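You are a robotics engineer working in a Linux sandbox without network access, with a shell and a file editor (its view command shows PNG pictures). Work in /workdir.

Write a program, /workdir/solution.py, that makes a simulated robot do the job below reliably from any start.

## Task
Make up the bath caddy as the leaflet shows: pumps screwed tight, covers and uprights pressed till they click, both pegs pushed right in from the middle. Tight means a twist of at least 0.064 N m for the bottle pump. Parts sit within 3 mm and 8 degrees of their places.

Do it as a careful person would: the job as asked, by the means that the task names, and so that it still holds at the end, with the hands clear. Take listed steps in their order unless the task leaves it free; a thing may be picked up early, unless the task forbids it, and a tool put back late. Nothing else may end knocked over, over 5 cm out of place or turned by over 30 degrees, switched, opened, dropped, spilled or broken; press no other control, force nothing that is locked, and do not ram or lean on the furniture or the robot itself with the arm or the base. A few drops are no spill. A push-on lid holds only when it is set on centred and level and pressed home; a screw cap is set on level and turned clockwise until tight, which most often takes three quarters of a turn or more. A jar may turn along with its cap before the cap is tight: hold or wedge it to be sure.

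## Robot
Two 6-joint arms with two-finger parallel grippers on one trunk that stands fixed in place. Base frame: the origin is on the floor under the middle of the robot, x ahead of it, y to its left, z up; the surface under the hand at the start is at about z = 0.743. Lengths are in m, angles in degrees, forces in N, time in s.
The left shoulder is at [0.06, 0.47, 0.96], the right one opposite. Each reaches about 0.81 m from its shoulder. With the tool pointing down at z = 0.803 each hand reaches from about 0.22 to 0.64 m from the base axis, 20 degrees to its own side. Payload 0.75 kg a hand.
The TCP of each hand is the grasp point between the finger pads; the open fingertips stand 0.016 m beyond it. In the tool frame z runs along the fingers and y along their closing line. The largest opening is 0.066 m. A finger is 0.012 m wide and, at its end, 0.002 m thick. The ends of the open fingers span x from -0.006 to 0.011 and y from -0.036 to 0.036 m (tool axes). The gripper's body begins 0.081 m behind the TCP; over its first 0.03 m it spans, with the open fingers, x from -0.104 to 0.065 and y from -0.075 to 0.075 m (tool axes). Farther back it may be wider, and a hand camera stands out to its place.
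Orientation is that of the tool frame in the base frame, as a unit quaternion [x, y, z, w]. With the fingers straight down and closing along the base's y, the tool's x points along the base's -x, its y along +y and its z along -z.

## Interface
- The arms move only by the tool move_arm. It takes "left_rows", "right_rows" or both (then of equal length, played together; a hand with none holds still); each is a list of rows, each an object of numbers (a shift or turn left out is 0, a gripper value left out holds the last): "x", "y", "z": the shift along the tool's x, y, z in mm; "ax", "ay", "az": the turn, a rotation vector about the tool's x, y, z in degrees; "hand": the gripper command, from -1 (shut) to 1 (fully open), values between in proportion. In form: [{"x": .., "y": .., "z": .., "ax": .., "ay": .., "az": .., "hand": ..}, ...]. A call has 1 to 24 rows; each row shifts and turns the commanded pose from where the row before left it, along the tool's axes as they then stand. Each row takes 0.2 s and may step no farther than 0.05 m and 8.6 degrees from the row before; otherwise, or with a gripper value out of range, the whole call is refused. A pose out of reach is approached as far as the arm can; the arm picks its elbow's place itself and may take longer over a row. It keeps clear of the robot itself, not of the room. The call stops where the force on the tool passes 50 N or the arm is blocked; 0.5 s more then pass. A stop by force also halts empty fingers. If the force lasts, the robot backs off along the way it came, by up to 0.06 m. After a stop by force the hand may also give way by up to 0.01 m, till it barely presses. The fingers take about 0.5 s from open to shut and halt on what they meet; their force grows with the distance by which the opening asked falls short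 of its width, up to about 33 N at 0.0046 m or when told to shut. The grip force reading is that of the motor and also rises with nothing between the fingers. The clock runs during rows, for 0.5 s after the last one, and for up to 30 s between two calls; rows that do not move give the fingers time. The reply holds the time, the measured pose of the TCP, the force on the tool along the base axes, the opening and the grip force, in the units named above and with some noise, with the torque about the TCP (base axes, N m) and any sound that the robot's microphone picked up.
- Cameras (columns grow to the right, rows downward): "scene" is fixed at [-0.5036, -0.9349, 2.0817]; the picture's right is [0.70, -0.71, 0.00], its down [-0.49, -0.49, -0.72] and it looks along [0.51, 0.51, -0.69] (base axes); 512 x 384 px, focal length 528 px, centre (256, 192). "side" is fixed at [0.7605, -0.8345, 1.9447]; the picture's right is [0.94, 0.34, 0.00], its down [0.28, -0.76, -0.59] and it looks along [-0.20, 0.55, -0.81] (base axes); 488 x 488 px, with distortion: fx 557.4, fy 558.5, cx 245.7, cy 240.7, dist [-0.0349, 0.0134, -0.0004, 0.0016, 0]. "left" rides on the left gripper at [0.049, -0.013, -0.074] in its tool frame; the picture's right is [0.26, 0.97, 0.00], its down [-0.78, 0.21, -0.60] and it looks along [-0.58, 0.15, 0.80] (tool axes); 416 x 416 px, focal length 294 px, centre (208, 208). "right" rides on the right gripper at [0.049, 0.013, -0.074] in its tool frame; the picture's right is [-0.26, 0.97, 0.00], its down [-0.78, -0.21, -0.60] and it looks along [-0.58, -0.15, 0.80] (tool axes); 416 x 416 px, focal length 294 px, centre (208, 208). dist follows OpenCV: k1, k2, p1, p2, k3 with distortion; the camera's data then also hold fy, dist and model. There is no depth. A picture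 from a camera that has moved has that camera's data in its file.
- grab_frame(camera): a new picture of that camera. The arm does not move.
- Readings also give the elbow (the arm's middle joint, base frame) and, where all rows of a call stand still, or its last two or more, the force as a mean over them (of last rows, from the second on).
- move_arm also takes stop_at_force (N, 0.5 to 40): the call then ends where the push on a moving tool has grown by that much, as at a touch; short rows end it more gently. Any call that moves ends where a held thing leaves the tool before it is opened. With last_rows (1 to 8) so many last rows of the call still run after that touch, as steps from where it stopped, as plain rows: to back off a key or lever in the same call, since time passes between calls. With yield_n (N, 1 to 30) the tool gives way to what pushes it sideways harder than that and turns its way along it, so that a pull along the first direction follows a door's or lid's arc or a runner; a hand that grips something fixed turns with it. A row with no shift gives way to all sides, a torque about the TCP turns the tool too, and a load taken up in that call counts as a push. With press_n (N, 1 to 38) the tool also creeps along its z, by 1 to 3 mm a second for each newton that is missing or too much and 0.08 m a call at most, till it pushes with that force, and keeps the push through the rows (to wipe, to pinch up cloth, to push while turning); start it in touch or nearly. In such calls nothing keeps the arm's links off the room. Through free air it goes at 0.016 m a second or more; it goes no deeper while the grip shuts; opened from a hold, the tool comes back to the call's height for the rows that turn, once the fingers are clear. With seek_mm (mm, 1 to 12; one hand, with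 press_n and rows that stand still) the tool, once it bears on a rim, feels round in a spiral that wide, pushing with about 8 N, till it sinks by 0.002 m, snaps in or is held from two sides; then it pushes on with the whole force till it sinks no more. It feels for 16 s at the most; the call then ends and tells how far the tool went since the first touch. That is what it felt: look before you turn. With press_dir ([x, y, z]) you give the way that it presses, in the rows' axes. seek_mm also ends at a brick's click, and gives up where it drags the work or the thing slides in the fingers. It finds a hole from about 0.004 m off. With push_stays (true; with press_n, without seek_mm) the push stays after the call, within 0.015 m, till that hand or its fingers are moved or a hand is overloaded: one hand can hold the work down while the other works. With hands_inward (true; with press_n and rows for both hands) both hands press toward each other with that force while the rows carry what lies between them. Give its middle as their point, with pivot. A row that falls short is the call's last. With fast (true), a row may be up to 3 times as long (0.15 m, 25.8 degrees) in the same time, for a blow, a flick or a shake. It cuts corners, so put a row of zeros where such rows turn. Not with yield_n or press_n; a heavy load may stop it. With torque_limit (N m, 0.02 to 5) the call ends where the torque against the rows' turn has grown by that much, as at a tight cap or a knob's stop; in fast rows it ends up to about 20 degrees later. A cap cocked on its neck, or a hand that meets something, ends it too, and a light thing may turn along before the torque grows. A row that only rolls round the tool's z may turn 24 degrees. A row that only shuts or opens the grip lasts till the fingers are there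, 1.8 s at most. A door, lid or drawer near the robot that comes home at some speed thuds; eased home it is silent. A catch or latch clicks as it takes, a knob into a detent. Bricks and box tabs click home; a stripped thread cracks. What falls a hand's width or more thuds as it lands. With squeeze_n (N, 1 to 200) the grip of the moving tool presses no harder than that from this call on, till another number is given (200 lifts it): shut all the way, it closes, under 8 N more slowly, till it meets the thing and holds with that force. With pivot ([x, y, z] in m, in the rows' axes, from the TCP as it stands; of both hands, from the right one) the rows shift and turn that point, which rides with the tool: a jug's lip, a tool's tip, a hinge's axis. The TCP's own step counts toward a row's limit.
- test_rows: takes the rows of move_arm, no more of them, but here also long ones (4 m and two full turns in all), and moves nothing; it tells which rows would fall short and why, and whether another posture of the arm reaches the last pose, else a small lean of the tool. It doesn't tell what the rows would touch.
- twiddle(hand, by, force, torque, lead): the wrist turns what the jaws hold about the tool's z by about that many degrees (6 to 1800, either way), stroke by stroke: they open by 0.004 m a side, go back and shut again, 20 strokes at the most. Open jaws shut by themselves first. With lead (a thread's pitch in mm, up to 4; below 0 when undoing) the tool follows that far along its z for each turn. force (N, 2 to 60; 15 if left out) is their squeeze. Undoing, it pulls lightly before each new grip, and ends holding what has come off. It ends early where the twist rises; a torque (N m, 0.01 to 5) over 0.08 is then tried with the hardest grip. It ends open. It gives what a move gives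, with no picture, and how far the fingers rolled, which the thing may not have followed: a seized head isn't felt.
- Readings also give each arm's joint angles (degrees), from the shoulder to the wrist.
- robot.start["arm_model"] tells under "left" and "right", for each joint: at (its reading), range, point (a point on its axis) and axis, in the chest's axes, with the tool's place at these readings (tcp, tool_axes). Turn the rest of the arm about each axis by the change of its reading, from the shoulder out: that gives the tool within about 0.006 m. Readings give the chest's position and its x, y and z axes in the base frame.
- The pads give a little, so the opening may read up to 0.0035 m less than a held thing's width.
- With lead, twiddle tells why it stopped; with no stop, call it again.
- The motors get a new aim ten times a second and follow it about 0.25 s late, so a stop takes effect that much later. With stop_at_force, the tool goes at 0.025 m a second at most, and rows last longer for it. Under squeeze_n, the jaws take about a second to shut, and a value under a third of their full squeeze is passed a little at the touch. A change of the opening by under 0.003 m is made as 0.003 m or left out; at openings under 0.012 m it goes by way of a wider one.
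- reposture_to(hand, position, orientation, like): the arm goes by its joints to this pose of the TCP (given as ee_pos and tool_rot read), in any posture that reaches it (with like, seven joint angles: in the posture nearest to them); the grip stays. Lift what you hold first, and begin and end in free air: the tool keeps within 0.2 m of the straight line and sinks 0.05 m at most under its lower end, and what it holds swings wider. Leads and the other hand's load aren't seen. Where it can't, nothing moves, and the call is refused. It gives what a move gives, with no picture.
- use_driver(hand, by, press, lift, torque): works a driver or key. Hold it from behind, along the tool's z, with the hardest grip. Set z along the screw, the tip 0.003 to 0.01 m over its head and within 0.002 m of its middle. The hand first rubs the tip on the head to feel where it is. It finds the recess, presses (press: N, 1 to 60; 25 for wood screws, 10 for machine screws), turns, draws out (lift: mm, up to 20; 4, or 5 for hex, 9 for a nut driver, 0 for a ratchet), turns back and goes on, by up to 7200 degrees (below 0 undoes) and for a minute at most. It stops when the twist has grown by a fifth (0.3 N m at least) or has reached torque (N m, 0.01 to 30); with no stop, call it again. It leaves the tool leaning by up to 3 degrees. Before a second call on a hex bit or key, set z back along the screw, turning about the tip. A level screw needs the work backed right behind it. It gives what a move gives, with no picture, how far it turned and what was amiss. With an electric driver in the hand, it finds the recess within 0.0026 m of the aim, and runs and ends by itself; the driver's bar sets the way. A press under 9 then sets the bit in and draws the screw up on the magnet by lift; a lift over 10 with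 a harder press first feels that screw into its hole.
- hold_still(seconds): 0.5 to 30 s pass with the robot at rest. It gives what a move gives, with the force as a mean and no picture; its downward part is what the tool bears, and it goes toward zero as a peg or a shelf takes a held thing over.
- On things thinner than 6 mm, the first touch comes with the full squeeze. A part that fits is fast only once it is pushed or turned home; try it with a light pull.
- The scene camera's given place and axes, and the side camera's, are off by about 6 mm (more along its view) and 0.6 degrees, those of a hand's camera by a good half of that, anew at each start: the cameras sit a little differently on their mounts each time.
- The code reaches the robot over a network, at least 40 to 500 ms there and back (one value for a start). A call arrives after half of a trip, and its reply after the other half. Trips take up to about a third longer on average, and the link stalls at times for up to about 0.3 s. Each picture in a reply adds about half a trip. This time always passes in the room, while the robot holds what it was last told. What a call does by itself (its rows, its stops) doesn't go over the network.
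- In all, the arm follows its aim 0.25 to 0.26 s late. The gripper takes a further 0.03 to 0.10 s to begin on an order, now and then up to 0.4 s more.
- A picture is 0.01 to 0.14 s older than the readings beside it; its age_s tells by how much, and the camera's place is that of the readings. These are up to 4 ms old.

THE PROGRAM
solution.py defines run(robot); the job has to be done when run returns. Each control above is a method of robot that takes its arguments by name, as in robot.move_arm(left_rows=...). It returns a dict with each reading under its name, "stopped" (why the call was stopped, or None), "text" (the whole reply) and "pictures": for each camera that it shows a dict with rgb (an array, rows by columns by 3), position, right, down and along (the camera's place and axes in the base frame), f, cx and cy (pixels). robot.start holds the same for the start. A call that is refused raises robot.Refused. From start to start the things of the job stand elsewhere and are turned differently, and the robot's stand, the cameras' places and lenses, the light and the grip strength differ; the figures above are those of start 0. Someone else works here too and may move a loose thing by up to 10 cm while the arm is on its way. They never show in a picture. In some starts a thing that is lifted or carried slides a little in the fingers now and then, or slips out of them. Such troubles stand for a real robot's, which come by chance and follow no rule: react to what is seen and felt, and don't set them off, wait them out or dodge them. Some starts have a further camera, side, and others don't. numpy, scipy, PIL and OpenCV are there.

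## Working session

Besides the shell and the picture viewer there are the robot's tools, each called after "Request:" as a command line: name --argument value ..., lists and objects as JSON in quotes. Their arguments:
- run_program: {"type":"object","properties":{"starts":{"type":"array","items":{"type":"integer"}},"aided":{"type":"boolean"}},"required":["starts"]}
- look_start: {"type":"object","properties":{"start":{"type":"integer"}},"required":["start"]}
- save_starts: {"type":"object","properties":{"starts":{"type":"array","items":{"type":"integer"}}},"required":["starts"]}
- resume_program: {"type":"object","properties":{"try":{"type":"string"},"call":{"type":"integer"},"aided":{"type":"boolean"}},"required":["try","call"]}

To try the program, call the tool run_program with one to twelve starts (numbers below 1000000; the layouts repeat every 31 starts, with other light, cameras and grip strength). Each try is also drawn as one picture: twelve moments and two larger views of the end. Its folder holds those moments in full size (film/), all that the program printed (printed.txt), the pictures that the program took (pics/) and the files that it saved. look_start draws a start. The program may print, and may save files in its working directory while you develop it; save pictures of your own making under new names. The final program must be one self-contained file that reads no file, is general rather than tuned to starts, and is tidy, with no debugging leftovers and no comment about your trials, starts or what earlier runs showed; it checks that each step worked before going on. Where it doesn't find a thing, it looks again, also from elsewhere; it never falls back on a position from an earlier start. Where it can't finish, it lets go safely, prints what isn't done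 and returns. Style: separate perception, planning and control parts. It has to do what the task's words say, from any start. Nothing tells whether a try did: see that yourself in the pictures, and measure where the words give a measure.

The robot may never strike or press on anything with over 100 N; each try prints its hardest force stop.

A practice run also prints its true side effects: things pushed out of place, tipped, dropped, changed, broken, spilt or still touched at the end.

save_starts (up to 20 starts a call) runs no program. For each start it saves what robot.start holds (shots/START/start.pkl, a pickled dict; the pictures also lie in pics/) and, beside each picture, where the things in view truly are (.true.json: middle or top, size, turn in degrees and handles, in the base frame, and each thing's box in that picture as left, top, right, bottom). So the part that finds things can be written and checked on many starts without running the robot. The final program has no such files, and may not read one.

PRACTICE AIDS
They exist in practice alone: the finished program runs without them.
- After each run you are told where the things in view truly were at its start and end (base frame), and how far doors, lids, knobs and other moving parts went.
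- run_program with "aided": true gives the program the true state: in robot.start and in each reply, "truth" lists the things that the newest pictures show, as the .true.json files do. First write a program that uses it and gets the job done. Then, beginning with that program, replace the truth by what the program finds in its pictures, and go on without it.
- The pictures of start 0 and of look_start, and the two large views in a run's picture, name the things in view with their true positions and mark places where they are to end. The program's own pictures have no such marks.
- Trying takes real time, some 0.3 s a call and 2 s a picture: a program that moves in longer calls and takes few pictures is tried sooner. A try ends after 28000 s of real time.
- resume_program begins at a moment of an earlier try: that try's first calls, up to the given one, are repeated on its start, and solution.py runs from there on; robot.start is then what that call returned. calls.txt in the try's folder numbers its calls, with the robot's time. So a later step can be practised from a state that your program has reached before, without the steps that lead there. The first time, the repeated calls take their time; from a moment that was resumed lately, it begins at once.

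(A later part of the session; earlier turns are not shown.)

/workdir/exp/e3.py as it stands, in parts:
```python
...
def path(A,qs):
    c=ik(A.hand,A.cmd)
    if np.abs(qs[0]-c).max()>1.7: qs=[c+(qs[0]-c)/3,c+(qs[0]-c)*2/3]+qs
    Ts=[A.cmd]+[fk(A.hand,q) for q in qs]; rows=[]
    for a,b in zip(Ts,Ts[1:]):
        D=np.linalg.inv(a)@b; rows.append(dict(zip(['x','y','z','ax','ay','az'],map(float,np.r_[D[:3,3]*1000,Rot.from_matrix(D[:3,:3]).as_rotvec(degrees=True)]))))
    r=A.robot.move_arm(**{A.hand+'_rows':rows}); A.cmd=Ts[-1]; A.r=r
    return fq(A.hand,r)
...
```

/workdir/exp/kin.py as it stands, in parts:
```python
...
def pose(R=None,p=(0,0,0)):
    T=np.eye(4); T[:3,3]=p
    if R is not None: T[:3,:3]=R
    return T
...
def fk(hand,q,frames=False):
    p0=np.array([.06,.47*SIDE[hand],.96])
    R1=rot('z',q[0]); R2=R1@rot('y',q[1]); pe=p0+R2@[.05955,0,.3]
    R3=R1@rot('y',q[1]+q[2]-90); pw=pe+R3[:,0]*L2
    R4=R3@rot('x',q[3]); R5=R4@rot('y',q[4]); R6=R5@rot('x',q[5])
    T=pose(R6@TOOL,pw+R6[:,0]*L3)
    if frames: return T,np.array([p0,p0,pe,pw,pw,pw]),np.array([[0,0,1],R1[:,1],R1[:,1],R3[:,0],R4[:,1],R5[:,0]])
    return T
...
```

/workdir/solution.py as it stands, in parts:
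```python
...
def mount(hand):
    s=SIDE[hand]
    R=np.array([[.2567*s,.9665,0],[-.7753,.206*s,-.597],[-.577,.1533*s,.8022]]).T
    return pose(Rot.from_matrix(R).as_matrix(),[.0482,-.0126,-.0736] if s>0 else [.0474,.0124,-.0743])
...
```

View /workdir/start0/pics/000_side.png

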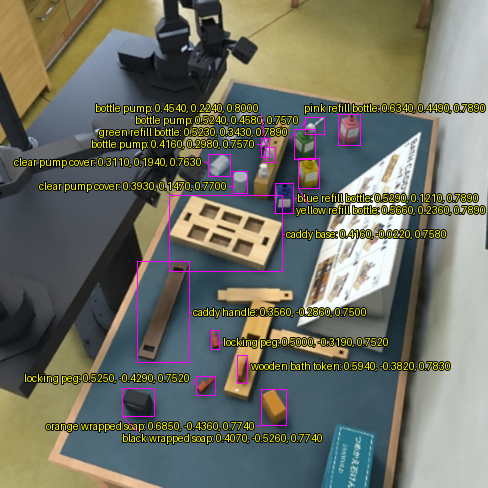

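```bash
mkdir -p /workdir/src && cd /workdir && cat > src/00_header.py <<'EOF'
"""Make up the bath caddy as its leaflet shows, with two arms and the cameras on their hands.

The file has five parts: geometry and models, perception, planning, control, and the task itself.
Lengths are in metres and angles in degrees, except in the part drawings, which are in millimetres.
"""
import itertools
from dataclasses import dataclass, field

import cv2
import numpy as np
from scipy import ndimage
from scipy.spatial import ConvexHull
from scipy.spatial.transform import Rotation

cv2.setNumThreads(1)

MM = 0.001
HANDS = ("left", "right")
SIDE = {"left": 1, "right": -1}
OTHER = {"left": "right", "right": "left"}
EOF
cat > src/10_geometry.py <<'EOF'
# ======================================================================================================
# Geometry
# ======================================================================================================

def unit(v):
    v = np.asarray(v, float)
    return v / np.maximum(np.linalg.norm(v, axis=-1, keepdims=True), 1e-12)


def wrap(angle, period=360.0):
    return (angle + period / 2) % period - period / 2


def turn(axis, angle):
    """Pose(s) turned about the x, y or z axis."""
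    angle = np.radians(angle)
    i = "xyz".index(axis)
    j, k = (i + 1) % 3, (i + 2) % 3
    T = np.zeros(np.shape(angle) + (4, 4))
    T[..., i, i] = T[..., 3, 3] = 1
    T[..., j, j] = T[..., k, k] = np.cos(angle)
    T[..., k, j] = np.sin(angle)
    T[..., j, k] = -np.sin(angle)
    return T


def shift(x=0.0, y=0.0, z=0.0):
    """Pose(s) shifted along the axes."""
    T = np.zeros(np.broadcast(x, y, z).shape + (4, 4)) + np.eye(4)
    T[..., 0, 3], T[..., 1, 3], T[..., 2, 3] = x, y, z
    return T


def inverse(T):
    out = np.zeros_like(T)
    out[..., :3, :3] = np.swapaxes(T[..., :3, :3], -1, -2)
    out[..., :3, 3] = -np.einsum("...ji,...j->...i", T[..., :3, :3], T[..., :3, 3])
    out[..., 3, 3] = 1
    return out


def carry(T, points):
    """Points moved by the pose(s) T."""
    points = np.asarray(points, float)
    moved = points @ np.swapaxes(T[..., :3, :3], -1, -2)
    return moved + (T[..., None, :3, 3] if points.ndim > 1 else T[..., :3, 3])


def screw(x):
    """Pose from a shift (m) and a rotation vector (rad)."""
    T = shift(*x[:3])
    T[:3, :3] = Rotation.from_rotvec(x[3:]).as_matrix()
    return T


def unscrew(T):
    return np.r_[T[:3, 3], Rotation.from_matrix(T[:3, :3]).as_rotvec()]


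def about(point, T):
    """The motion T carried out about a point instead of the origin."""
    return shift(*point) @ T @ shift(*-np.asarray(point))


def angle_between(a, b):
    return np.degrees(np.arccos(np.clip(np.sum(unit(a) * unit(b), -1), -1, 1)))


def heading(v):
    return np.degrees(np.arctan2(v[..., 1], v[..., 0]))


def swing(a, b):
    """The least turn that takes direction a to direction b."""
    return screw(np.r_[0, 0, 0, unit(np.cross(a, b)) * np.radians(angle_between(a, b))])


def blend(A, B, shares):
    """Poses on the straight way from A to B."""
    step = unscrew(inverse(A) @ B)
    return np.array([A @ screw(step * share) for share in shares])


UP = np.array([0.0, 0.0, 1.0])
TOOL_DOWN = np.diag([-1.0, 1.0, -1.0, 1.0])
EOF
cat > src/20_kinematics.py <<'EOF'
# ======================================================================================================
# Arm model
# ======================================================================================================

UPPER_ARM = (0.05955, 0.3)
FOREARM = 0.3
WRIST_TO_TCP = 0.1997
JOINT_RANGE = np.array([[-175, -104, 2, -175, -105, -175], [175, 70, 178, 175, 126, 175]], float)
JOINT_SIGNS = {"left": np.array([-1, 1, 1, -1, 1, -1]), "right": np.ones(6)}


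def shoulder(hand):
    return np.array([0.06, 0.47 * SIDE[hand], 0.96])


def link_frames(hand, q):
    """The frames after each of the six joints, then the tool's, for one posture or many."""
    q = np.asarray(q, float)
    waist = shift(*shoulder(hand)) @ turn("z", q[..., 0])
    upper = waist @ turn("y", q[..., 1])
    elbow = upper @ shift(UPPER_ARM[0], 0, UPPER_ARM[1]) @ turn("y", q[..., 2] - 90)
    fore = elbow @ shift(FOREARM) @ turn("x", q[..., 3])
    wrist = fore @ turn("y", q[..., 4])
    flange = wrist @ turn("x", q[..., 5])
    return waist, upper, elbow, fore, wrist, flange, flange @ shift(WRIST_TO_TCP) @ turn("y", 90)


def forward(hand, q):
    return link_frames(hand, q)[-1]


def joint_axes(hand, q):
    """A point on each joint's axis, the axes' directions, and the tool's pose."""
    frames = link_frames(hand, q)
    points = np.array([frame[:3, 3] for frame in frames[:6]])
    axes = np.array([frame[:3, i] for frame, i in zip(frames, (2, 1, 1, 0, 1, 0))])
    return points, axes, frames[6]


def jacobian(hand, q):
    """The tool's shift (m) and turn (rad) in the base frame for a degree of each joint."""
    points, axes, tool = joint_axes(hand, q)
    return np.radians(np.vstack([np.cross(axes, tool[:3, 3] - points).T, axes.T]))


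def posture(hand, T):
    """Joint angles, elbow up, for tool pose(s); NaN where out of reach."""
    upper = np.hypot(*UPPER_ARM)
    crank = np.degrees(np.arctan2(*UPPER_ARM))
    wrist = T[..., :3, 3] - T[..., :3, 2] * WRIST_TO_TCP - shoulder(hand)
    span = np.linalg.norm(wrist, axis=-1)
    with np.errstate(invalid="ignore"):
        rise = np.arccos((upper ** 2 + span ** 2 - FOREARM ** 2) / (2 * upper * span))
        bend = np.arccos((upper ** 2 + FOREARM ** 2 - span ** 2) / (2 * upper * FOREARM))
    q0 = heading(wrist)
    q1 = np.degrees(np.arctan2(np.hypot(wrist[..., 0], wrist[..., 1]), wrist[..., 2]) - rise) - crank
    q2 = 180 - np.degrees(bend) + crank
    M = turn("y", 90 - q1 - q2) @ turn("z", -q0) @ T @ turn("y", -90)
    q3 = np.degrees(np.arctan2(M[..., 1, 0], -M[..., 2, 0]))
    q4 = np.degrees(np.arccos(np.clip(M[..., 0, 0], -1, 1)))
    q5 = np.degrees(np.arctan2(M[..., 0, 1], M[..., 0, 2]))
    return np.stack([q0, q1, q2, q3, q4, q5], -1)


def joint_margin(q):
    """Degrees by which postures stay clear of the joint stops, a straight elbow and a straight wrist."""
    low = np.array([-150, -70, 28, -168, 16, -168])
    high = np.array([150, 64, 165, 168, 116, 168])
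    return np.nan_to_num(np.minimum(q - low, high - q).min(-1), nan=-99.0)


def droop(hand, q):
    """Degrees by which the arm's own weight pulls its soft joints from their command."""
    points, axes, tool = joint_axes(hand, q)
    fore = points[3] - points[2]
    links = ((0.8, (points[1] + points[2]) / 2), (0.32, points[2] + 0.35 * fore), (0.41, points[2] + 0.85 * fore),
             (0.12, points[3] + 0.05 * tool[:3, 2]), (0.45, points[3] + 0.11 * tool[:3, 2] - 0.02 * tool[:3, 0]))
    torque = np.zeros(6)
    for count, (mass, centre) in enumerate(links, 2):
        torque[:count] += np.sum(axes * np.cross(centre - points, -9.81 * mass * UP), 1)[:count]
    return torque * [0, 0.17, 0.15, 1.0, 0.6, 0]


def pose_from(position, axes):
    T = shift(*position)
    T[:3, :3] = axes.as_matrix()
    return T


def read_tool(hand, reply):
    return pose_from(reply[f"{hand}_ee_pos"], Rotation.from_quat(reply[f"{hand}_tool_rot"]))


def read_camera(picture):
    axes = np.array([picture["right"], picture["down"], picture["along"]]).T
    return pose_from(picture["position"], Rotation.from_matrix(axes))


def read_joints(hand, reply):
    """The motors' angles, made finer than their rounded readings with the help of the tool's pose."""
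    q = np.array(reply[f"{hand}_joint angles"], float)[[0, 1, 3, 4, 5, 6]] * JOINT_SIGNS[hand]
    modelled, read = forward(hand, q), read_tool(hand, reply)
    miss = np.r_[read[:3, 3] - modelled[:3, 3], unscrew(read @ inverse(modelled))[3:]]
    weight = np.repeat([1 / 0.00007, 1 / 0.0008], 3)
    system = np.vstack([jacobian(hand, q) * weight[:, None], np.eye(6) / 0.04])
    return q + np.linalg.lstsq(system, np.r_[miss * weight, np.zeros(6)], rcond=None)[0]
EOF
cat > /tmp/t.py <<'EOF'
import sys,pickle; sys.path.insert(0,'/workdir/exp')
import kin
for f in ('00_header','10_geometry','20_kinematics'): exec(open(f'/workdir/src/{f}.py').read())
q=np.array([[-40,10,70,30,60,-100.],[20,30,50,-130,40,100]])
print(np.abs(forward('left',q)[1]-kin.fk('left',q[1])).max(), posture('left',forward('left',q)))
np.set_printoptions(precision=4,suppress=True,linewidth=200)
for s in (0,1,2,3,4,5,31,62):
    r=pickle.load(open(f'/workdir/shots/{s}/start.pkl','rb'))
    print(s,[ (r['pictures'][h]['f'],r['pictures'][h]['cx'],unscrew(inverse(read_tool(h,r))@read_camera(r['pictures'][h]))) for h in HANDS], r['chest position'])
print({k:(v if k!='rgb' else v.shape) for k,v in r['pictures']['left'].items()})
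EOF
python3 /tmp/t.py
```

```text
2.220446049250313e-16 [[ -40.   10.   70.   30.   60. -100.]
 [  20.   30.   50. -130.   40.  100.]]
0 [(294.0, 208.0, array([ 0.0484, -0.0126, -0.0734, -0.5443, -0.4176,  1.2631])), (294.0, 208.0, array([ 0.0473,  0.0125, -0.0745, -0.4492, -0.5827,  1.7591]))] [-0.0001, -0.0001, 0.9599]
1 [(294.0, 208.0, array([ 0.0481, -0.0126, -0.0734, -0.5455, -0.4176,  1.2638])), (294.0, 208.0, array([ 0.0474,  0.0124, -0.0742, -0.4495, -0.5804,  1.7603]))] [0.0, -0.0, 0.96]
2 [(294.0, 208.0, array([ 0.0482, -0.0126, -0.0738, -0.5437, -0.4173,  1.265 ])), (294.0, 208.0, array([ 0.0473,  0.0121, -0.0744, -0.4488, -0.5815,  1.7598]))] [0.0001, -0.0, 0.9599]
3 [(294.0, 208.0, array([ 0.0483, -0.0127, -0.0736, -0.5436, -0.4177,  1.2659])), (294.0, 208.0, array([ 0.0473,  0.0124, -0.0742, -0.4474, -0.5831,  1.7606]))] [0.0001, -0.0001, 0.9603]
4 [(294.0, 208.0, array([ 0.0482, -0.0127, -0.0737, -0.5439, -0.4175,  1.2642])), (294.0, 208.0, array([ 0.0471,  0.0122, -0.0745, -0.4462, -0.5801,  1.758 ]))] [-0.0002, 0.0001, 0.96]
5 [(294.0, 208.0, array([ 0.0482, -0.0127, -0.0738, -0.5429, -0.4177,  1.2631])), (294.0, 208.0, array([ 0.0474,  0.0122, -0.0744, -0.4495, -0.5828,  1.76  ]))] [0.0002, 0.0, 0.9601]
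31 [(294.0, 208.0, array([ 0.0482, -0.0129, -0.0737, -0.5416, -0.4195,  1.2649])), (294.0, 208.0, array([ 0.0472,  0.0124, -0.0741, -0.4463, -0.5834,  1.7594]))] [-0.0, 0.0, 0.9602]
62 [(294.0, 208.0, array([ 0.0483, -0.0123, -0.0737, -0.544 , -0.4189,  1.264 ])), (294.0, 208.0, array([ 0.0472,  0.0123, -0.0746, -0.4491, -0.5827,  1.7591]))] [0.0, -0.0001, 0.96]
{'position': array([0.2589, 0.1653, 1.1669]), 'right': array([-0.2541,  0.967 ,  0.0189]), 'down': array([0.7842, 0.1946, 0.5893]), 'along': array([ 0.5662,  0.1645, -0.8077]), 'f': 294.0, 'cx': 208.0, 'cy': 208.0, 'age_s': 0.105, 'rgb': (416, 416, 3)}
```

```bash
cd /workdir && df -h . | tail -1 && du -sh runs/* | tail -12 && ls runs/006_start28/pics | head -12 && ls runs/006_start28/pics | wc -l && head -5 runs/006_start28/calls.txt | cut -c1-200 && python3 -c "
import pickle,numpy as np,glob
from PIL import Image
log=pickle.load(open('runs/006_start28/log.pkl','rb'))
p=[e for e in log if e['tag']=='pic']; f=sorted(glob.glob('runs/006_start28/pics/*.png')); print(len(p),len(f),f[-1])
print(np.abs(np.array(Image.open(f[-1])).astype(int)-p[-1]['r']['pictures'][p[-1]['hand']]['rgb']).max())
print(log[5]['r'].keys()); print([e for e in log if e['tag']=='j'][3]['r']['text'])
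"
```

```text
/dev/vda        252G  2.1G   80G   3% /
5.5M	runs/004_start0
18M	runs/005_start0
18M	runs/005_start1
76M	runs/006_start0
76M	runs/006_start14
77M	runs/006_start2
78M	runs/006_start24
76M	runs/006_start28
74M	runs/006_start30
5.1M	runs/008_start0
5.2M	runs/009_start0
5.2M	runs/010_start0
000_left.json
000_left.png
000_right.json
000_right.png
000_scene.json
000_scene.png
000_side.json
000_side.png
005_left.json
005_left.png
007_left.json
007_left.png
186
1 1.9 s reposture_to
2 3.9 s reposture_to
3 8.5 s move_arm
4 8.9 s grab_frame
5 12.4 s move_arm
89 93 runs/006_start28/pics/239_right.png
0
dict_keys(['stopped', 'text', 'time', 'left_ee_pos', 'left_tool_rot', 'left_force', 'left_wrist_torque', 'left_opening', 'left_grip_force', 'left_joint angles', 'left_elbow', 'right_ee_pos', 'right_tool_rot', 'right_force', 'right_wrist_torque', 'right_opening', 'right_grip_force', 'right_joint angles', 'right_elbow', "left joints allow a turn about the tool's z of", 'chest position', 'chest axes', 'truth', 'pictures'])
time: 26.0
left_ee_pos: [0.292, -0.0813, 0.9569]
left_tool_rot: [-0.261, 0.952, -0.125, 0.102]
left_force: [7.7, -20.0, 3.4]
left_wrist_torque: [0.15, -0.02, -0.06]
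left_opening: 0.0659
left_grip_force: 0.1
left_joint angles: [70.7, 41.9, 0.0, 47.5, -10.9, 75.4, 102.6]
left_elbow: [0.141, 0.239, 1.143]
right_ee_pos: [0.3007, -0.4492, 1.0459]
right_tool_rot: [-0.001, 1.0, -0.002, -0.01]
right_force: [5.2, 1.8, 3.2]
right_wrist_torque: [-0.1, 0.09, -0.1]
right_opening: 0.0659
right_grip_force: 0.0
right_joint angles: [5.0, -21.4, 0.0, 114.3, -0.1, 88.2, 4.8]
right_elbow: [0.0059, -0.475, 1.2611]
left joints allow a turn about the tool's z of: [270.0, -70.0]
chest position: [-0.0001, 0.0001, 0.96]
chest axes: [[1.0, 0.0, 0.0], [0.0, 1.0, 0.0], [0.0, 0.0, 1.0]]
```

```bash
cd /workdir && cat > exp/arm0.py <<'EOF'
import pickle
BODY=np.array([[x,y,z] for x in(-.104,.065) for y in(-.075,.075) for z in(-.081,-.14)]+[[0,y,.016] for y in(-.04,.04)]+[[0,0,-.2]])
LOG=[]
def rows_for(hand,qs):
    Ts=forward(hand,np.array(qs)); S=np.array([unscrew(D) for D in inverse(Ts[:-1])@Ts[1:]])
    return np.c_[S[:,:3]*1000,np.degrees(S[:,3:])]
class Arm0:
    def __init__(s,robot,hand):
        s.robot=robot; s.hand=hand
        s.mount=inverse(read_tool(hand,robot.start))@read_camera(robot.start['pictures'][hand])
    def goto(s,T):
        s.r=s.robot.reposture_to(hand=s.hand,position=T[:3,3].tolist(),orientation=Rotation.from_matrix(T[:3,:3]).as_quat().tolist()); s.aim=posture(s.hand,T)
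    def movej(s,q,hand=None):
        n=3
        while True:
            u=np.linspace(0,1,n+1); u=1-(1-u)**1.5
            qs=s.aim+(q-s.aim)*u[:,None]; R=rows_for(s.hand,qs)
            if np.linalg.norm(R[:,:3],axis=1).max()<45 and np.linalg.norm(R[:,3:],axis=1).max()<8.4 and np.abs(np.diff(qs,axis=0)).max()<12: break
            n+=1
        rows=[dict(zip(['x','y','z','ax','ay','az'],map(float,r))) for r in R]+[{'x':0.0}]*2
        if hand is not None: rows[0]['hand']=hand
        for i in range(0,len(rows),24):
            s.r=s.robot.move_arm(**{s.hand+'_rows':rows[i:i+24]})
            if s.r['stopped'] or 'reach' in s.r['text']: print('STOP',s.r['text'])
        s.aim=q
    def move(s,T,**kw):
        q=posture(s.hand,T); s.movej(q-droop(s.hand,q),**kw)
    def pic(s,tag='',r=None):
        r=r or s.r
        p=s.robot.grab_frame(camera=s.hand)['pictures'][s.hand]
        LOG.append(dict(tag=tag,hand=s.hand,rgb=p['rgb'],C=read_camera(p),mount=s.mount,motors={h:read_joints(h,r) for h in HANDS},opening={h:r[h+'_opening'] for h in HANDS},aim=s.aim))
def look_pose(mount,target,dist,az,el,roll):
    return shift(*target)@turn('z',az)@turn('y',el)@shift(-dist)@turn('y',90)@turn('z',roll)@inverse(mount)
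def safe(hand,T,zmin):
    P=carry(T,BODY); q=posture(hand,T)
    return (joint_margin(q)>6)&(P[...,2].min(-1)>zmin)&~((np.abs(P[...,1])<.42)&(P[...,0]>.57+(P[...,2]-.74)*.4)).any(-1)&(q[...,1]>-30)
def tour(q0,Q):
    Q=list(Q); out=[]
    o=list(np.argsort([q[5] for q in Q])); W=np.array([2,2,1.5,1,1,1]); A=np.array(Q)
    cost=lambda o:np.linalg.norm(np.diff(np.vstack([q0,A[o]]),axis=0)*W,axis=1).sum()
    for it in range(4):
        for i,j in itertools.combinations(range(len(o)+1),2):
            p=o[:i]+o[i:j][::-1]+o[j:]
            if cost(p)<cost(o): o=p
    return A[o]
PARK={h:shift(.3,.45*SIDE[h],1.07)@TOOL_DOWN for h in HANDS}
def base_views(A,B,n,seed=0):
    rng=np.random.default_rng(seed); N=4000; h=A.hand
    T=look_pose(A.mount,B[:3,3]+[0,0,.028],rng.uniform(.26,.4,N),rng.uniform(-180,180,N),rng.uniform(45,90,N),rng.uniform(-180,180,N))
    T=T@A.mount@turn('x',-12)@inverse(A.mount)
    Q=posture(h,T[safe(h,T,.955)])[:300]; X=carry(B,[[x,y,.028] for x in(-.1,.1) for y in(-.06,.06)]); Hs=[]
    for q in Q:
        P,Ax,tool=joint_axes(h,q); C=tool@A.mount; Xc=carry(inverse(C),X); J=[]
        for x,xc in zip(X,Xc):
            for g in (np.array([1,0,-xc[0]/xc[2]])/xc[2],np.array([0,1,-xc[1]/xc[2]])/xc[2]):
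                gw=C[:3,:3]@g; J.append(np.r_[np.cross(Ax,x-P)@gw*.06,g*.005,np.cross(xc,g)*.006,gw*[.002,.002,.005],np.cross(x-B[:3,3],gw)[2]*.003]*294/.2)
        J=np.array(J); Hs.append(J.T@J)
    Hs=np.array(Hs); H=np.eye(16); sel=[]
    for k in range(n):
        sc=np.linalg.slogdet(H+Hs)[1]; sc[sel]=-9; i=sc.argmax(); sel.append(i); H=H+Hs[i]
    return tour(A.aim,Q[sel])
EOF
cat > exp/e4.py <<'EOF'
SURVEY=[(0.58,0.64,1.02,25,-30,-160),(0.63,0.47,1.06,25,-10,-150),(0.62,0.28,1.03,25,-15,-160),(0.56,0.17,1.04,20,-25,-110),(0.45,0.06,1.03,15,-30,-100),(0.44,0.0,1.07,30,-5,-130),(0.31,0.09,1.06,40,0,-140),(0.36,0.14,1.08,30,-10,-140),(0.37,0.41,1.08,-15,-5,0),(0.33,0.47,1.02,10,25,100),(0.45,0.4,1.08,0,30,90),(0.59,0.37,1.04,10,20,130),(0.56,0.15,1.03,20,25,160)]
def run(robot):
    A={h:Arm0(robot,h) for h in HANDS}
    for h in HANDS: A[h].goto(PARK[h])
    b=[t for t in robot.start['truth'] if t['name']=='caddy base'][0]
    B=shift(*b['centre'][:2],b['foot_top_z'][0])@turn('z',b['yaw'])
    for h in HANDS:
        s=SIDE[h]; a=A[h]
        for x,y,z,t,l,r in SURVEY:
            p=np.array([x,y*s,z])
            a.move(shift(*p)@turn('z',heading(p-shoulder(h)))@turn('y',-t)@turn('x',l*s)@TOOL_DOWN@turn('z',r*s)); a.pic('survey')
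        for q in base_views(a,B,10):
            a.movej(q-droop(h,q)); a.pic('base')
        a.move(PARK[h])
    pickle.dump(dict(truth=robot.start['truth'],log=LOG),open('log.pkl','wb'))
EOF
cat > tools/mk.sh <<'EOF'
#!/bin/bash
# usage: mk.sh files... -> solution.py
cd /workdir; python3 - "$@" <<'PY'
import sys
open('solution.py','w').write('\n\n'.join(open(f).read().strip('\n')+'\n' for f in sys.argv[1:]))
PY
python3 -m py_compile solution.py
EOF
chmod +x tools/mk.sh; tools/mk.sh src/00* src/10* src/20* exp/arm0.py exp/e4.py; cat > /tmp/t.py <<'EOF'
exec(open('/workdir/solution.py').read())
np.set_printoptions(precision=0,suppress=True,linewidth=200)
class R: start=pickle.load(open('/workdir/shots/0/start.pkl','rb'))
for h in HANDS:
    a=Arm0(R,h); a.aim=posture(h,PARK[h]); print(base_views(a,shift(.45,0,.743),10))
EOF
time python3 /tmp/t.py
```

```text
[[ -31.    2.  108.  -48.   56.  -25.]
 [ -25.   24.   78.  -41.   58. -149.]
 [ -67.   26.   70.   12.   75.  -55.]
 [ -68.   41.   41.   13.   97.  -49.]
 [ -43.   25.   71.   -6.   76.   44.]
 [ -30.   44.   38.  -15.   91.  122.]
 [ -56.   47.   35.   15.   82.  158.]
 [ -80.   45.   44.   53.   93.  107.]
 [ -60.    6.  110.   47.   30.  106.]
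 [ -66.   -7.  121.   62.   33.   95.]]
[[  31.   -5.  122.   67.   39.   44.]
 [  35.   10.   91.   11.   65.  -64.]
 [  79.   26.   74.  -43.   88.  -31.]
 [  68.   26.   80.  -43.   62.  -91.]
 [  57.   46.   38.  -19.   82. -142.]
 [  28.   47.   38.   37.  104.   17.]
 [  58.   35.   53.   -1.   85.   47.]
 [  27.   43.   50.   43.   78.  120.]
 [  77.   33.   60.  -32.   71.  151.]
 [  75.   10.   94.  -24.   52.  112.]]
real	0m0.770s
user	0m0.897s
sys	0m0.052s
```

Request:
run_program --starts '[0,1,2,3,4,5,6,7,8,9,10]' --aided true

```text
start 0: the program ran to its end; ended at 182 s after 101 calls; force stops 0; side effects: none; picture: runs/011_start0/film.png
truly, at the start (base frame, m): caddy base middle [0.416, -0.022, 0.758], turned -1.0 degrees; blue refill bottle middle [0.529, 0.121, 0.789], turned 22.0 degrees; pink refill bottle middle [0.634, 0.449, 0.789], turned 38.0 degrees; green refill bottle middle [0.523, 0.343, 0.789], turned -38.0 degrees; yellow refill bottle middle [0.566, 0.236, 0.789], turned 127.0 degrees; orange wrapped soap middle [0.685, -0.436, 0.774], turned 140.0 degrees; black wrapped soap middle [0.407, -0.526, 0.774], turned 5.0 degrees; wooden bath token middle [0.594, -0.382, 0.783], turned -86.0 degrees; caddy handle middle [0.356, -0.286, 0.75], turned -84.0 degrees; locking peg middle [0.525, -0.429, 0.752], turned 65.0 degrees; locking peg middle [0.5, -0.319, 0.752], turned 123.0 degrees; bottle pump middle [0.524, 0.458, 0.757], turned -26.0 degrees; clear pump cover middle [0.393, 0.147, 0.77], turned -110.0 degrees; bottle pump middle [0.416, 0.298, 0.757], turned -171.0 degrees; clear pump cover middle [0.311, 0.194, 0.763], turned 74.0 degrees; bottle pump middle [0.454, 0.224, 0.8], turned -86.0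 degrees
truly, at the end (base frame, m): caddy base middle [0.416, -0.022, 0.758], turned -1.0 degrees; blue refill bottle middle [0.529, 0.121, 0.789], turned 22.0 degrees; pink refill bottle middle [0.634, 0.449, 0.789], turned 38.0 degrees; green refill bottle middle [0.523, 0.343, 0.789], turned -38.0 degrees; yellow refill bottle middle [0.566, 0.236, 0.789], turned 127.0 degrees; orange wrapped soap middle [0.685, -0.436, 0.774], turned 140.0 degrees; black wrapped soap middle [0.407, -0.526, 0.774], turned 5.0 degrees; wooden bath token middle [0.594, -0.382, 0.783], turned -86.0 degrees; caddy handle middle [0.356, -0.286, 0.75], turned -84.0 degrees; locking peg middle [0.525, -0.429, 0.752], turned 65.0 degrees; locking peg middle [0.5, -0.319, 0.752], turned 123.0 degrees; bottle pump middle [0.524, 0.458, 0.757], turned -26.0 degrees; clear pump cover middle [0.393, 0.147, 0.77], turned -110.0 degrees; bottle pump middle [0.416, 0.298, 0.757], turned -171.0 degrees; clear pump cover middle [0.311, 0.194, 0.763], turned 74.0 degrees; bottle pump middle [0.454, 0.224, 0.8], turned -86.0 degrees

start 1: the program ran to its end; ended at 180 s after 100 calls; force stops 0; side effects: none; picture: runs/011_start1/film.png
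truly, at the start (base frame, m): caddy base middle [0.431, 0.003, 0.758], turned -4.0 degrees; blue refill bottle middle [0.563, 0.126, 0.79], turned -9.0 degrees; pink refill bottle middle [0.594, 0.233, 0.79], turned 174.0 degrees; green refill bottle middle [0.748, 0.301, 0.79], turned 123.0 degrees; yellow refill bottle middle [0.302, 0.383, 0.79], turned 171.0 degrees; orange wrapped soap middle [0.511, -0.137, 0.775], turned 141.0 degrees; black wrapped soap middle [0.291, -0.235, 0.775], turned 48.0 degrees; wooden bath token middle [0.561, -0.381, 0.784], turned -92.0 degrees; caddy handle middle [0.364, -0.304, 0.749], turned -92.0 degrees; locking peg middle [0.486, -0.372, 0.752], turned -137.0 degrees; locking peg middle [0.46, -0.306, 0.752], turned -53.0 degrees; bottle pump middle [0.597, 0.469, 0.757], turned 39.0 degrees; clear pump cover middle [0.352, 0.178, 0.764], turned -103.0 degrees; bottle pump middle [0.464, 0.304, 0.802], turned -44.0 degrees; clear pump cover middle [0.327, 0.306, 0.764], turned 83.0 degrees; bottle pump middle [0.483, 0.237, 0.802], turned -92.0 degrees
truly, at the end (base frame, m): caddy base middle [0.431, 0.003, 0.758], turned -4.0 degrees; blue refill bottle middle [0.563, 0.126, 0.79], turned -9.0 degrees; pink refill bottle middle [0.594, 0.233, 0.79], turned 174.0 degrees; green refill bottle middle [0.748, 0.301, 0.79], turned 123.0 degrees; yellow refill bottle middle [0.302, 0.383, 0.79], turned 171.0 degrees; orange wrapped soap middle [0.511, -0.137, 0.775], turned 141.0 degrees; black wrapped soap middle [0.291, -0.235, 0.775], turned 48.0 degrees; wooden bath token middle [0.561, -0.381, 0.784], turned -92.0 degrees; caddy handle middle [0.364, -0.304, 0.749], turned -92.0 degrees; locking peg middle [0.486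, -0.372, 0.752], turned -137.0 degrees; locking peg middle [0.46, -0.306, 0.752], turned -53.0 degrees; bottle pump middle [0.597, 0.469, 0.757], turned 39.0 degrees; clear pump cover middle [0.352, 0.178, 0.764], turned -103.0 degrees; bottle pump middle [0.464, 0.304, 0.802], turned -44.0 degrees; clear pump cover middle [0.327, 0.306, 0.764], turned 83.0 degrees; bottle pump middle [0.483, 0.237, 0.802], turned -92.0 degrees

start 2: the program ran to its end; ended at 218 s after 101 calls; force stops 0; side effects: none; picture: runs/011_start2/film.png
truly, at the start (base frame, m): caddy base middle [0.463, -0.024, 0.755], turned -89.0 degrees; blue refill bottle middle [0.438, 0.351, 0.787], turned -12.0 degrees; pink refill bottle middle [0.61, 0.007, 0.787], turned 49.0 degrees; green refill bottle middle [0.658, 0.463, 0.787], turned 75.0 degrees; yellow refill bottle middle [0.676, 0.24, 0.787], turned 98.0 degrees; orange wrapped soap middle [0.483, -0.269, 0.772], turned -130.0 degrees; black wrapped soap middle [0.306, -0.013, 0.772], turned 29.0 degrees; wooden bath token middle [0.573, -0.387, 0.78], turned -91.0 degrees; caddy handle middle [0.295, -0.201, 0.747], turned 90.0 degrees; locking peg middle [0.393, -0.38, 0.749], turned -135.0 degrees; locking peg middle [0.511, -0.484, 0.749], turned -46.0 degrees; bottle pump middle [0.542, 0.301, 0.754], turned 176.0 degrees; clear pump cover middle [0.348, 0.08, 0.761], turned -92.0 degrees; bottle pump middle [0.461, 0.296, 0.796], turned 160.0 degrees; clear pump cover middle [0.374, 0.23, 0.761], turned -117.0 degrees; bottle pump middle [0.488, 0.229, 0.798], turned -91.0 degrees
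truly, at the end (base frame, m): caddy base middle [0.463, -0.024, 0.755], turned -89.0 degrees; blue refill bottle middle [0.438, 0.351, 0.787], turned -12.0 degrees; pink refill bottle middle [0.61, 0.007, 0.787], turned 49.0 degrees; green refill bottle middle [0.658, 0.463, 0.787], turned 75.0 degrees; yellow refill bottle middle [0.676, 0.24, 0.787], turned 98.0 degrees; orange wrapped soap middle [0.483, -0.269, 0.772], turned -130.0 degrees; black wrapped soap middle [0.306, -0.013, 0.772], turned 29.0 degrees; wooden bath token middle [0.573, -0.387, 0.78], turned -91.0 degrees; caddy handle middle [0.295, -0.201, 0.747], turned 90.0 degrees; locking peg middle [0.393, -0.38, 0.749], turned -135.0 degrees; locking peg middle [0.511, -0.484, 0.749], turned -46.0 degrees; bottle pump middle [0.542, 0.301, 0.754], turned 176.0 degrees; clear pump cover middle [0.348, 0.08, 0.761], turned -92.0 degrees; bottle pump middle [0.461, 0.296, 0.796], turned 160.0 degrees; clear pump cover middle [0.374, 0.23, 0.761], turned -117.0 degrees; bottle pump middle [0.488, 0.229, 0.798], turned -91.0 degrees

start 3: the program ran to its end; ended at 183 s after 99 calls; force stops 0; side effects: none; picture: runs/011_start3/film.png
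truly, at the start (base frame, m): caddy base middle [0.47, -0.002, 0.745], turned -92.0 degrees; blue refill bottle middle [0.624, 0.004, 0.776], turned -99.0 degrees; pink refill bottle middle [0.398, 0.195, 0.776], turned 121.0 degrees; green refill bottle middle [0.627, 0.256, 0.776], turned -16.0 degrees; yellow refill bottle middle [0.733, 0.279, 0.776], turned -25.0 degrees; orange wrapped soap middle [0.349, -0.041, 0.762], turned -75.0 degrees; black wrapped soap middle [0.58, -0.147, 0.762], turned 166.0 degrees; wooden bath token middle [0.584, -0.374, 0.77], turned -96.0 degrees; caddy handle middle [0.315, -0.249, 0.737], turned -92.0 degrees; locking peg middle [0.421, -0.311, 0.74], turned -63.0 degrees; locking peg middle [0.429, -0.395, 0.74], turned 100.0 degrees; bottle pump middle [0.539, 0.477, 0.751], turned 74.0 degrees; clear pump cover middle [0.335, 0.116, 0.751], turned -176.0 degrees; bottle pump middle [0.49, 0.32, 0.745], turned 139.0 degrees; clear pump cover middle [0.449, 0.256, 0.757], turned -96.0 degrees; bottle pump middle [0.507, 0.243, 0.751], turned 123.0 degrees
truly, at the end (base frame, m): caddy base middle [0.47, -0.002, 0.745], turned -92.0 degrees; blue refill bottle middle [0.624, 0.004, 0.776], turned -99.0 degrees; pink refill bottle middle [0.398, 0.195, 0.776], turned 121.0 degrees; green refill bottle middle [0.627, 0.256, 0.776], turned -16.0 degrees; yellow refill bottle middle [0.733, 0.279, 0.776], turned -25.0 degrees; orange wrapped soap middle [0.349, -0.041, 0.762], turned -75.0 degrees; black wrapped soap middle [0.58, -0.147, 0.762], turned 166.0 degrees; wooden bath token middle [0.584, -0.374, 0.77], turned -96.0 degrees; caddy handle middle [0.315, -0.249, 0.737], turned -92.0 degrees; locking peg middle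 [0.421, -0.311, 0.74], turned -63.0 degrees; locking peg middle [0.429, -0.395, 0.74], turned 100.0 degrees; bottle pump middle [0.539, 0.477, 0.751], turned 74.0 degrees; clear pump cover middle [0.335, 0.116, 0.751], turned -176.0 degrees; bottle pump middle [0.49, 0.32, 0.745], turned 139.0 degrees; clear pump cover middle [0.449, 0.256, 0.757], turned -96.0 degrees; bottle pump middle [0.507, 0.243, 0.751], turned 123.0 degrees

start 4: the program ran to its end; ended at 207 s after 104 calls; force stops 0; side effects: none; picture: runs/011_start4/film.png
truly, at the start (base frame, m): caddy base middle [0.522, -0.032, 0.75], turned -96.0 degrees; blue refill bottle middle [0.337, 0.388, 0.781], turned -159.0 degrees; pink refill bottle middle [0.357, -0.012, 0.781], turned -26.0 degrees; green refill bottle middle [0.583, 0.168, 0.781], turned -66.0 degrees; yellow refill bottle middle [0.657, 0.331, 0.781], turned 33.0 degrees; orange wrapped soap middle [0.391, -0.09, 0.767], turned 71.0 degrees; black wrapped soap middle [0.741, -0.429, 0.767], turned -121.0 degrees; wooden bath token middle [0.579, -0.395, 0.775], turned -90.0 degrees; caddy handle middle [0.323, -0.276, 0.742], turned -103.0 degrees; locking peg middle [0.486, -0.326, 0.745], turned -27.0 degrees; locking peg middle [0.438, -0.42, 0.745], turned 59.0 degrees; bottle pump middle [0.522, 0.367, 0.751], turned -11.0 degrees; clear pump cover middle [0.315, 0.114, 0.756], turned -106.0 degrees; bottle pump middle [0.48, 0.286, 0.793], turned -90.0 degrees; clear pump cover middle [0.296, 0.216, 0.756], turned -103.0 degrees; bottle pump middle [0.48, 0.219, 0.793], turned -90.0 degrees
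truly, at the end (base frame, m): caddy base middle [0.522, -0.032, 0.75], turned -96.0 degrees; blue refill bottle middle [0.337, 0.388, 0.781], turned -159.0 degrees; pink refill bottle middle [0.357, -0.012, 0.781], turned -26.0 degrees; green refill bottle middle [0.583, 0.168, 0.781], turned -66.0 degrees; yellow refill bottle middle [0.657, 0.331, 0.781], turned 33.0 degrees; orange wrapped soap middle [0.391, -0.09, 0.767], turned 71.0 degrees; black wrapped soap middle [0.741, -0.429, 0.767], turned -121.0 degrees; wooden bath token middle [0.579, -0.395, 0.775], turned -90.0 degrees; caddy handle middle [0.323, -0.276, 0.742], turned -103.0 degrees; locking peg middle [0.486, -0.326, 0.745], turned -27.0 degrees; locking peg middle [0.438, -0.42, 0.745], turned 59.0 degrees; bottle pump middle [0.522, 0.367, 0.751], turned -11.0 degrees; clear pump cover middle [0.315, 0.114, 0.756], turned -106.0 degrees; bottle pump middle [0.48, 0.286, 0.793], turned -90.0 degrees; clear pump cover middle [0.296, 0.216, 0.756], turned -103.0 degrees; bottle pump middle [0.48, 0.219, 0.793], turned -90.0 degrees

start 5: the program ran to its end; ended at 191 s after 102 calls; force stops 0; side effects: none; picture: runs/011_start5/film.png
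truly, at the start (base frame, m): caddy base middle [0.469, -0.065, 0.754], turned 17.0 degrees; blue refill bottle middle [0.372, 0.337, 0.783], turned -27.0 degrees; pink refill bottle middle [0.668, 0.074, 0.783], turned -75.0 degrees; green refill bottle middle [0.682, 0.385, 0.783], turned -82.0 degrees; yellow refill bottle middle [0.538, 0.437, 0.783], turned 166.0 degrees; orange wrapped soap middle [0.298, -0.237, 0.77], turned 168.0 degrees; black wrapped soap middle [0.444, -0.284, 0.77], turned -17.0 degrees; wooden bath token middle [0.558, -0.44, 0.777], turned -96.0 degrees; caddy handle middle [0.369, -0.331, 0.746], turned -100.0 degrees; locking peg middle [0.302, -0.396, 0.748], turned -110.0 degrees; locking peg middle [0.681, -0.498, 0.748], turned -128.0 degrees; clear pump cover middle [0.36, 0.131, 0.759], turned -140.0 degrees; bottle pump middle [0.487, 0.223, 0.753], turned 158.0 degrees; clear pump cover middle [0.467, 0.143, 0.759], turned 33.0 degrees; bottle pump middle [0.525, 0.179, 0.794], turned -96.0 degrees; clear pump cover middle [0.427, 0.251, 0.759], turned -115.0 degrees
truly, at the end (base frame, m): caddy base middle [0.469, -0.065, 0.754], turned 17.0 degrees; blue refill bottle middle [0.372, 0.337, 0.783], turned -27.0 degrees; pink refill bottle middle [0.668, 0.074, 0.783], turned -75.0 degrees; green refill bottle middle [0.682, 0.385, 0.783], turned -82.0 degrees; yellow refill bottle middle [0.538, 0.437, 0.783], turned 166.0 degrees; orange wrapped soap middle [0.298, -0.237, 0.77], turned 168.0 degrees; black wrapped soap middle [0.444, -0.284, 0.77], turned -17.0 degrees; wooden bath token middle [0.558, -0.44, 0.777], turned -96.0 degrees; caddy handle middle [0.369, -0.331, 0.746], turned -100.0 degrees; locking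 peg middle [0.302, -0.396, 0.748], turned -110.0 degrees; locking peg middle [0.681, -0.498, 0.748], turned -128.0 degrees; clear pump cover middle [0.36, 0.131, 0.759], turned -140.0 degrees; bottle pump middle [0.487, 0.223, 0.753], turned 158.0 degrees; clear pump cover middle [0.467, 0.143, 0.759], turned 33.0 degrees; bottle pump middle [0.525, 0.179, 0.794], turned -96.0 degrees; clear pump cover middle [0.427, 0.251, 0.759], turned -115.0 degrees

start 6: the program ran to its end; ended at 165 s after 100 calls; force stops 0; side effects: none; picture: runs/011_start6/film.png
truly, at the start (base frame, m): caddy base middle [0.579, -0.076, 0.762], turned -88.0 degrees; blue refill bottle middle [0.458, -0.069, 0.79], turned 87.0 degrees; pink refill bottle middle [0.446, 0.4, 0.79], turned -167.0 degrees; green refill bottle middle [0.759, 0.206, 0.79], turned -59.0 degrees; yellow refill bottle middle [0.631, 0.286, 0.79], turned 113.0 degrees; orange wrapped soap middle [0.41, -0.198, 0.777], turned -28.0 degrees; black wrapped soap middle [0.724, -0.12, 0.777], turned 171.0 degrees; wooden bath token middle [0.69, -0.412, 0.785], turned -87.0 degrees; caddy handle middle [0.48, -0.395, 0.755], turned -108.0 degrees; locking peg middle [0.58, -0.496, 0.757], turned -107.0 degrees; locking peg middle [0.607, -0.31, 0.757], turned -15.0 degrees; bottle pump middle [0.634, 0.406, 0.761], turned -6.0 degrees; clear pump cover middle [0.461, 0.087, 0.767], turned -62.0 degrees; bottle pump middle [0.518, 0.284, 0.761], turned 172.0 degrees; clear pump cover middle [0.431, 0.181, 0.767], turned 10.0 degrees; bottle pump middle [0.543, 0.211, 0.801], turned -24.0 degrees
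truly, at the end (base frame, m): caddy base middle [0.579, -0.076, 0.762], turned -88.0 degrees; blue refill bottle middle [0.458, -0.069, 0.79], turned 87.0 degrees; pink refill bottle middle [0.446, 0.4, 0.79], turned -167.0 degrees; green refill bottle middle [0.759, 0.206, 0.79], turned -59.0 degrees; yellow refill bottle middle [0.631, 0.286, 0.79], turned 113.0 degrees; orange wrapped soap middle [0.41, -0.198, 0.777], turned -28.0 degrees; black wrapped soap middle [0.724, -0.12, 0.777], turned 171.0 degrees; wooden bath token middle [0.69, -0.412, 0.785], turned -87.0 degrees; caddy handle middle [0.48, -0.395, 0.755], turned -108.0 degrees; locking peg middle [0.58, -0.496, 0.757], turned -107.0 degrees; locking peg middle [0.607, -0.31, 0.757], turned -15.0 degrees; bottle pump middle [0.634, 0.406, 0.761], turned -6.0 degrees; clear pump cover middle [0.461, 0.087, 0.767], turned -62.0 degrees; bottle pump middle [0.518, 0.284, 0.761], turned 172.0 degrees; clear pump cover middle [0.431, 0.181, 0.767], turned 10.0 degrees; bottle pump middle [0.543, 0.211, 0.801], turned -24.0 degrees

start 7: the program ran to its end; ended at 204 s after 102 calls; force stops 0; side effects: none; picture: runs/011_start7/film.png
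truly, at the start (base frame, m): caddy base middle [0.452, 0.004, 0.754], turned -85.0 degrees; blue refill bottle middle [0.585, 0.382, 0.785], turned 136.0 degrees; pink refill bottle middle [0.644, 0.248, 0.785], turned -27.0 degrees; green refill bottle middle [0.597, 0.101, 0.785], turned -130.0 degrees; yellow refill bottle middle [0.784, 0.461, 0.785], turned -99.0 degrees; orange wrapped soap middle [0.435, -0.19, 0.771], turned 63.0 degrees; black wrapped soap middle [0.294, -0.043, 0.771], turned -154.0 degrees; wooden bath token middle [0.569, -0.338, 0.779], turned -92.0 degrees; caddy handle middle [0.312, -0.325, 0.746], turned 65.0 degrees; locking peg middle [0.44, -0.334, 0.749], turned 175.0 degrees; locking peg middle [0.512, -0.251, 0.749], turned -105.0 degrees; bottle pump middle [0.551, 0.493, 0.76], turned 48.0 degrees; clear pump cover middle [0.317, 0.143, 0.76], turned -129.0 degrees; bottle pump middle [0.492, 0.345, 0.797], turned -92.0 degrees; clear pump cover middle [0.367, 0.26, 0.766], turned -117.0 degrees; bottle pump middle [0.468, 0.265, 0.797], turned -119.0 degrees
truly, at the end (base frame, m): caddy base middle [0.452, 0.004, 0.754], turned -85.0 degrees; blue refill bottle middle [0.585, 0.382, 0.785], turned 136.0 degrees; pink refill bottle middle [0.644, 0.248, 0.785], turned -27.0 degrees; green refill bottle middle [0.597, 0.101, 0.785], turned -130.0 degrees; yellow refill bottle middle [0.784, 0.461, 0.785], turned -99.0 degrees; orange wrapped soap middle [0.435, -0.19, 0.771], turned 63.0 degrees; black wrapped soap middle [0.294, -0.043, 0.771], turned -154.0 degrees; wooden bath token middle [0.569, -0.338, 0.779], turned -92.0 degrees; caddy handle middle [0.312, -0.325, 0.746], turned 65.0 degrees; locking peg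 middle [0.44, -0.334, 0.749], turned 175.0 degrees; locking peg middle [0.512, -0.251, 0.749], turned -105.0 degrees; bottle pump middle [0.551, 0.493, 0.76], turned 48.0 degrees; clear pump cover middle [0.317, 0.143, 0.76], turned -129.0 degrees; bottle pump middle [0.492, 0.345, 0.797], turned -92.0 degrees; clear pump cover middle [0.367, 0.26, 0.766], turned -117.0 degrees; bottle pump middle [0.468, 0.265, 0.797], turned -119.0 degrees

start 8: the program ran to its end; ended at 168 s after 100 calls; force stops 0; side effects: none; picture: runs/011_start8/film.png
truly, at the start (base frame, m): caddy base middle [0.497, 0.066, 0.745], turned -89.0 degrees; blue refill bottle middle [0.302, 0.364, 0.774], turned 72.0 degrees; pink refill bottle middle [0.661, 0.01, 0.774], turned 117.0 degrees; green refill bottle middle [0.601, 0.163, 0.774], turned -4.0 degrees; yellow refill bottle middle [0.765, 0.395, 0.774], turned -33.0 degrees; orange wrapped soap middle [0.746, -0.299, 0.761], turned -117.0 degrees; black wrapped soap middle [0.382, -0.043, 0.761], turned 10.0 degrees; wooden bath token middle [0.606, -0.283, 0.768], turned -89.0 degrees; caddy handle middle [0.349, -0.251, 0.738], turned -73.0 degrees; locking peg middle [0.471, -0.191, 0.74], turned -106.0 degrees; locking peg middle [0.458, -0.288, 0.74], turned -180.0 degrees; bottle pump middle [0.552, 0.435, 0.745], turned -50.0 degrees; clear pump cover middle [0.355, 0.193, 0.75], turned -60.0 degrees; bottle pump middle [0.579, 0.322, 0.75], turned -50.0 degrees; clear pump cover middle [0.354, 0.268, 0.75], turned 89.0 degrees; bottle pump middle [0.491, 0.325, 0.785], turned -89.0 degrees
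truly, at the end (base frame, m): caddy base middle [0.497, 0.066, 0.745], turned -89.0 degrees; blue refill bottle middle [0.302, 0.364, 0.774], turned 72.0 degrees; pink refill bottle middle [0.661, 0.01, 0.774], turned 117.0 degrees; green refill bottle middle [0.601, 0.163, 0.774], turned -4.0 degrees; yellow refill bottle middle [0.765, 0.395, 0.774], turned -33.0 degrees; orange wrapped soap middle [0.746, -0.299, 0.761], turned -117.0 degrees; black wrapped soap middle [0.382, -0.043, 0.761], turned 10.0 degrees; wooden bath token middle [0.606, -0.283, 0.768], turned -89.0 degrees; caddy handle middle [0.349, -0.251, 0.738], turned -73.0 degrees; locking peg middle [0.471, -0.191, 0.74], turned -106.0 degrees; locking peg middle [0.458, -0.288, 0.74], turned -180.0 degrees; bottle pump middle [0.552, 0.435, 0.745], turned -50.0 degrees; clear pump cover middle [0.355, 0.193, 0.75], turned -60.0 degrees; bottle pump middle [0.579, 0.322, 0.75], turned -50.0 degrees; clear pump cover middle [0.354, 0.268, 0.75], turned 89.0 degrees; bottle pump middle [0.491, 0.325, 0.785], turned -89.0 degrees

start 9: the program ran to its end; ended at 183 s after 99 calls; force stops 0; side effects: none; picture: runs/011_start9/film.png
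truly, at the start (base frame, m): caddy base middle [0.425, 0.005, 0.763], turned -17.0 degrees; blue refill bottle middle [0.318, 0.18, 0.795], turned -96.0 degrees; pink refill bottle middle [0.608, 0.376, 0.795], turned -99.0 degrees; green refill bottle middle [0.328, 0.292, 0.795], turned -164.0 degrees; yellow refill bottle middle [0.638, 0.084, 0.795], turned -28.0 degrees; orange wrapped soap middle [0.391, -0.195, 0.78], turned 135.0 degrees; black wrapped soap middle [0.603, -0.447, 0.78], turned -27.0 degrees; wooden bath token middle [0.546, -0.404, 0.789], turned -95.0 degrees; caddy handle middle [0.286, -0.316, 0.755], turned -93.0 degrees; locking peg middle [0.428, -0.41, 0.757], turned -88.0 degrees; locking peg middle [0.449, -0.351, 0.757], turned -175.0 degrees; bottle pump middle [0.594, 0.485, 0.762], turned -15.0 degrees; clear pump cover middle [0.404, 0.167, 0.775], turned -93.0 degrees; bottle pump middle [0.544, 0.353, 0.762], turned -10.0 degrees; clear pump cover middle [0.42, 0.261, 0.769], turned 83.0 degrees; bottle pump middle [0.497, 0.217, 0.807], turned -95.0 degrees
truly, at the end (base frame, m): caddy base middle [0.425, 0.005, 0.763], turned -17.0 degrees; blue refill bottle middle [0.318, 0.18, 0.795], turned -96.0 degrees; pink refill bottle middle [0.608, 0.376, 0.795], turned -99.0 degrees; green refill bottle middle [0.328, 0.292, 0.795], turned -164.0 degrees; yellow refill bottle middle [0.638, 0.084, 0.795], turned -28.0 degrees; orange wrapped soap middle [0.391, -0.195, 0.78], turned 135.0 degrees; black wrapped soap middle [0.603, -0.447, 0.78], turned -27.0 degrees; wooden bath token middle [0.546, -0.404, 0.789], turned -95.0 degrees; caddy handle middle [0.286, -0.316, 0.755], turned -93.0 degrees; locking peg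 middle [0.428, -0.41, 0.757], turned -88.0 degrees; locking peg middle [0.449, -0.351, 0.757], turned -175.0 degrees; bottle pump middle [0.594, 0.485, 0.762], turned -15.0 degrees; clear pump cover middle [0.404, 0.167, 0.775], turned -93.0 degrees; bottle pump middle [0.544, 0.353, 0.762], turned -10.0 degrees; clear pump cover middle [0.42, 0.261, 0.769], turned 83.0 degrees; bottle pump middle [0.497, 0.217, 0.807], turned -95.0 degrees

start 10: the program ran to its end; ended at 214 s after 101 calls; force stops 0; side effects: none; picture: runs/011_start10/film.png
truly, at the start (base frame, m): caddy base middle [0.506, 0.031, 0.752], turned 6.0 degrees; blue refill bottle middle [0.586, 0.334, 0.782], turned -104.0 degrees; pink refill bottle middle [0.56, 0.206, 0.782], turned -96.0 degrees; green refill bottle middle [0.502, 0.546, 0.782], turned -114.0 degrees; yellow refill bottle middle [0.501, 0.472, 0.782], turned 139.0 degrees; orange wrapped soap middle [0.699, -0.258, 0.768], turned -14.0 degrees; black wrapped soap middle [0.52, -0.104, 0.768], turned -119.0 degrees; wooden bath token middle [0.59, -0.296, 0.776], turned -84.0 degrees; caddy handle middle [0.407, -0.205, 0.744], turned -58.0 degrees; locking peg middle [0.426, -0.374, 0.747], turned -115.0 degrees; locking peg middle [0.526, -0.36, 0.747], turned 3.0 degrees; bottle pump middle [0.367, 0.537, 0.751], turned 55.0 degrees; clear pump cover middle [0.296, 0.217, 0.757], turned -117.0 degrees; bottle pump middle [0.394, 0.414, 0.792], turned -43.0 degrees; clear pump cover middle [0.267, 0.291, 0.757], turned -21.0 degrees; bottle pump middle [0.428, 0.302, 0.792], turned -84.0 degrees
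truly, at the end (base frame, m): caddy base middle [0.506, 0.031, 0.752], turned 6.0 degrees; blue refill bottle middle [0.586, 0.334, 0.782], turned -104.0 degrees; pink refill bottle middle [0.56, 0.206, 0.782], turned -96.0 degrees; green refill bottle middle [0.502, 0.546, 0.782], turned -114.0 degrees; yellow refill bottle middle [0.501, 0.472, 0.782], turned 139.0 degrees; orange wrapped soap middle [0.699, -0.258, 0.768], turned -14.0 degrees; black wrapped soap middle [0.52, -0.104, 0.768], turned -119.0 degrees; wooden bath token middle [0.59, -0.296, 0.776], turned -84.0 degrees; caddy handle middle [0.407, -0.205, 0.744], turned -58.0 degrees; locking peg middle [0.426, -0.374, 0.747], turned -115.0 degrees; locking peg middle [0.526, -0.36, 0.747], turned 3.0 degrees; bottle pump middle [0.367, 0.537, 0.751], turned 55.0 degrees; clear pump cover middle [0.296, 0.217, 0.757], turned -117.0 degrees; bottle pump middle [0.394, 0.414, 0.792], turned -43.0 degrees; clear pump cover middle [0.267, 0.291, 0.757], turned -21.0 degrees; bottle pump middle [0.428, 0.302, 0.792], turned -84.0 degrees
```

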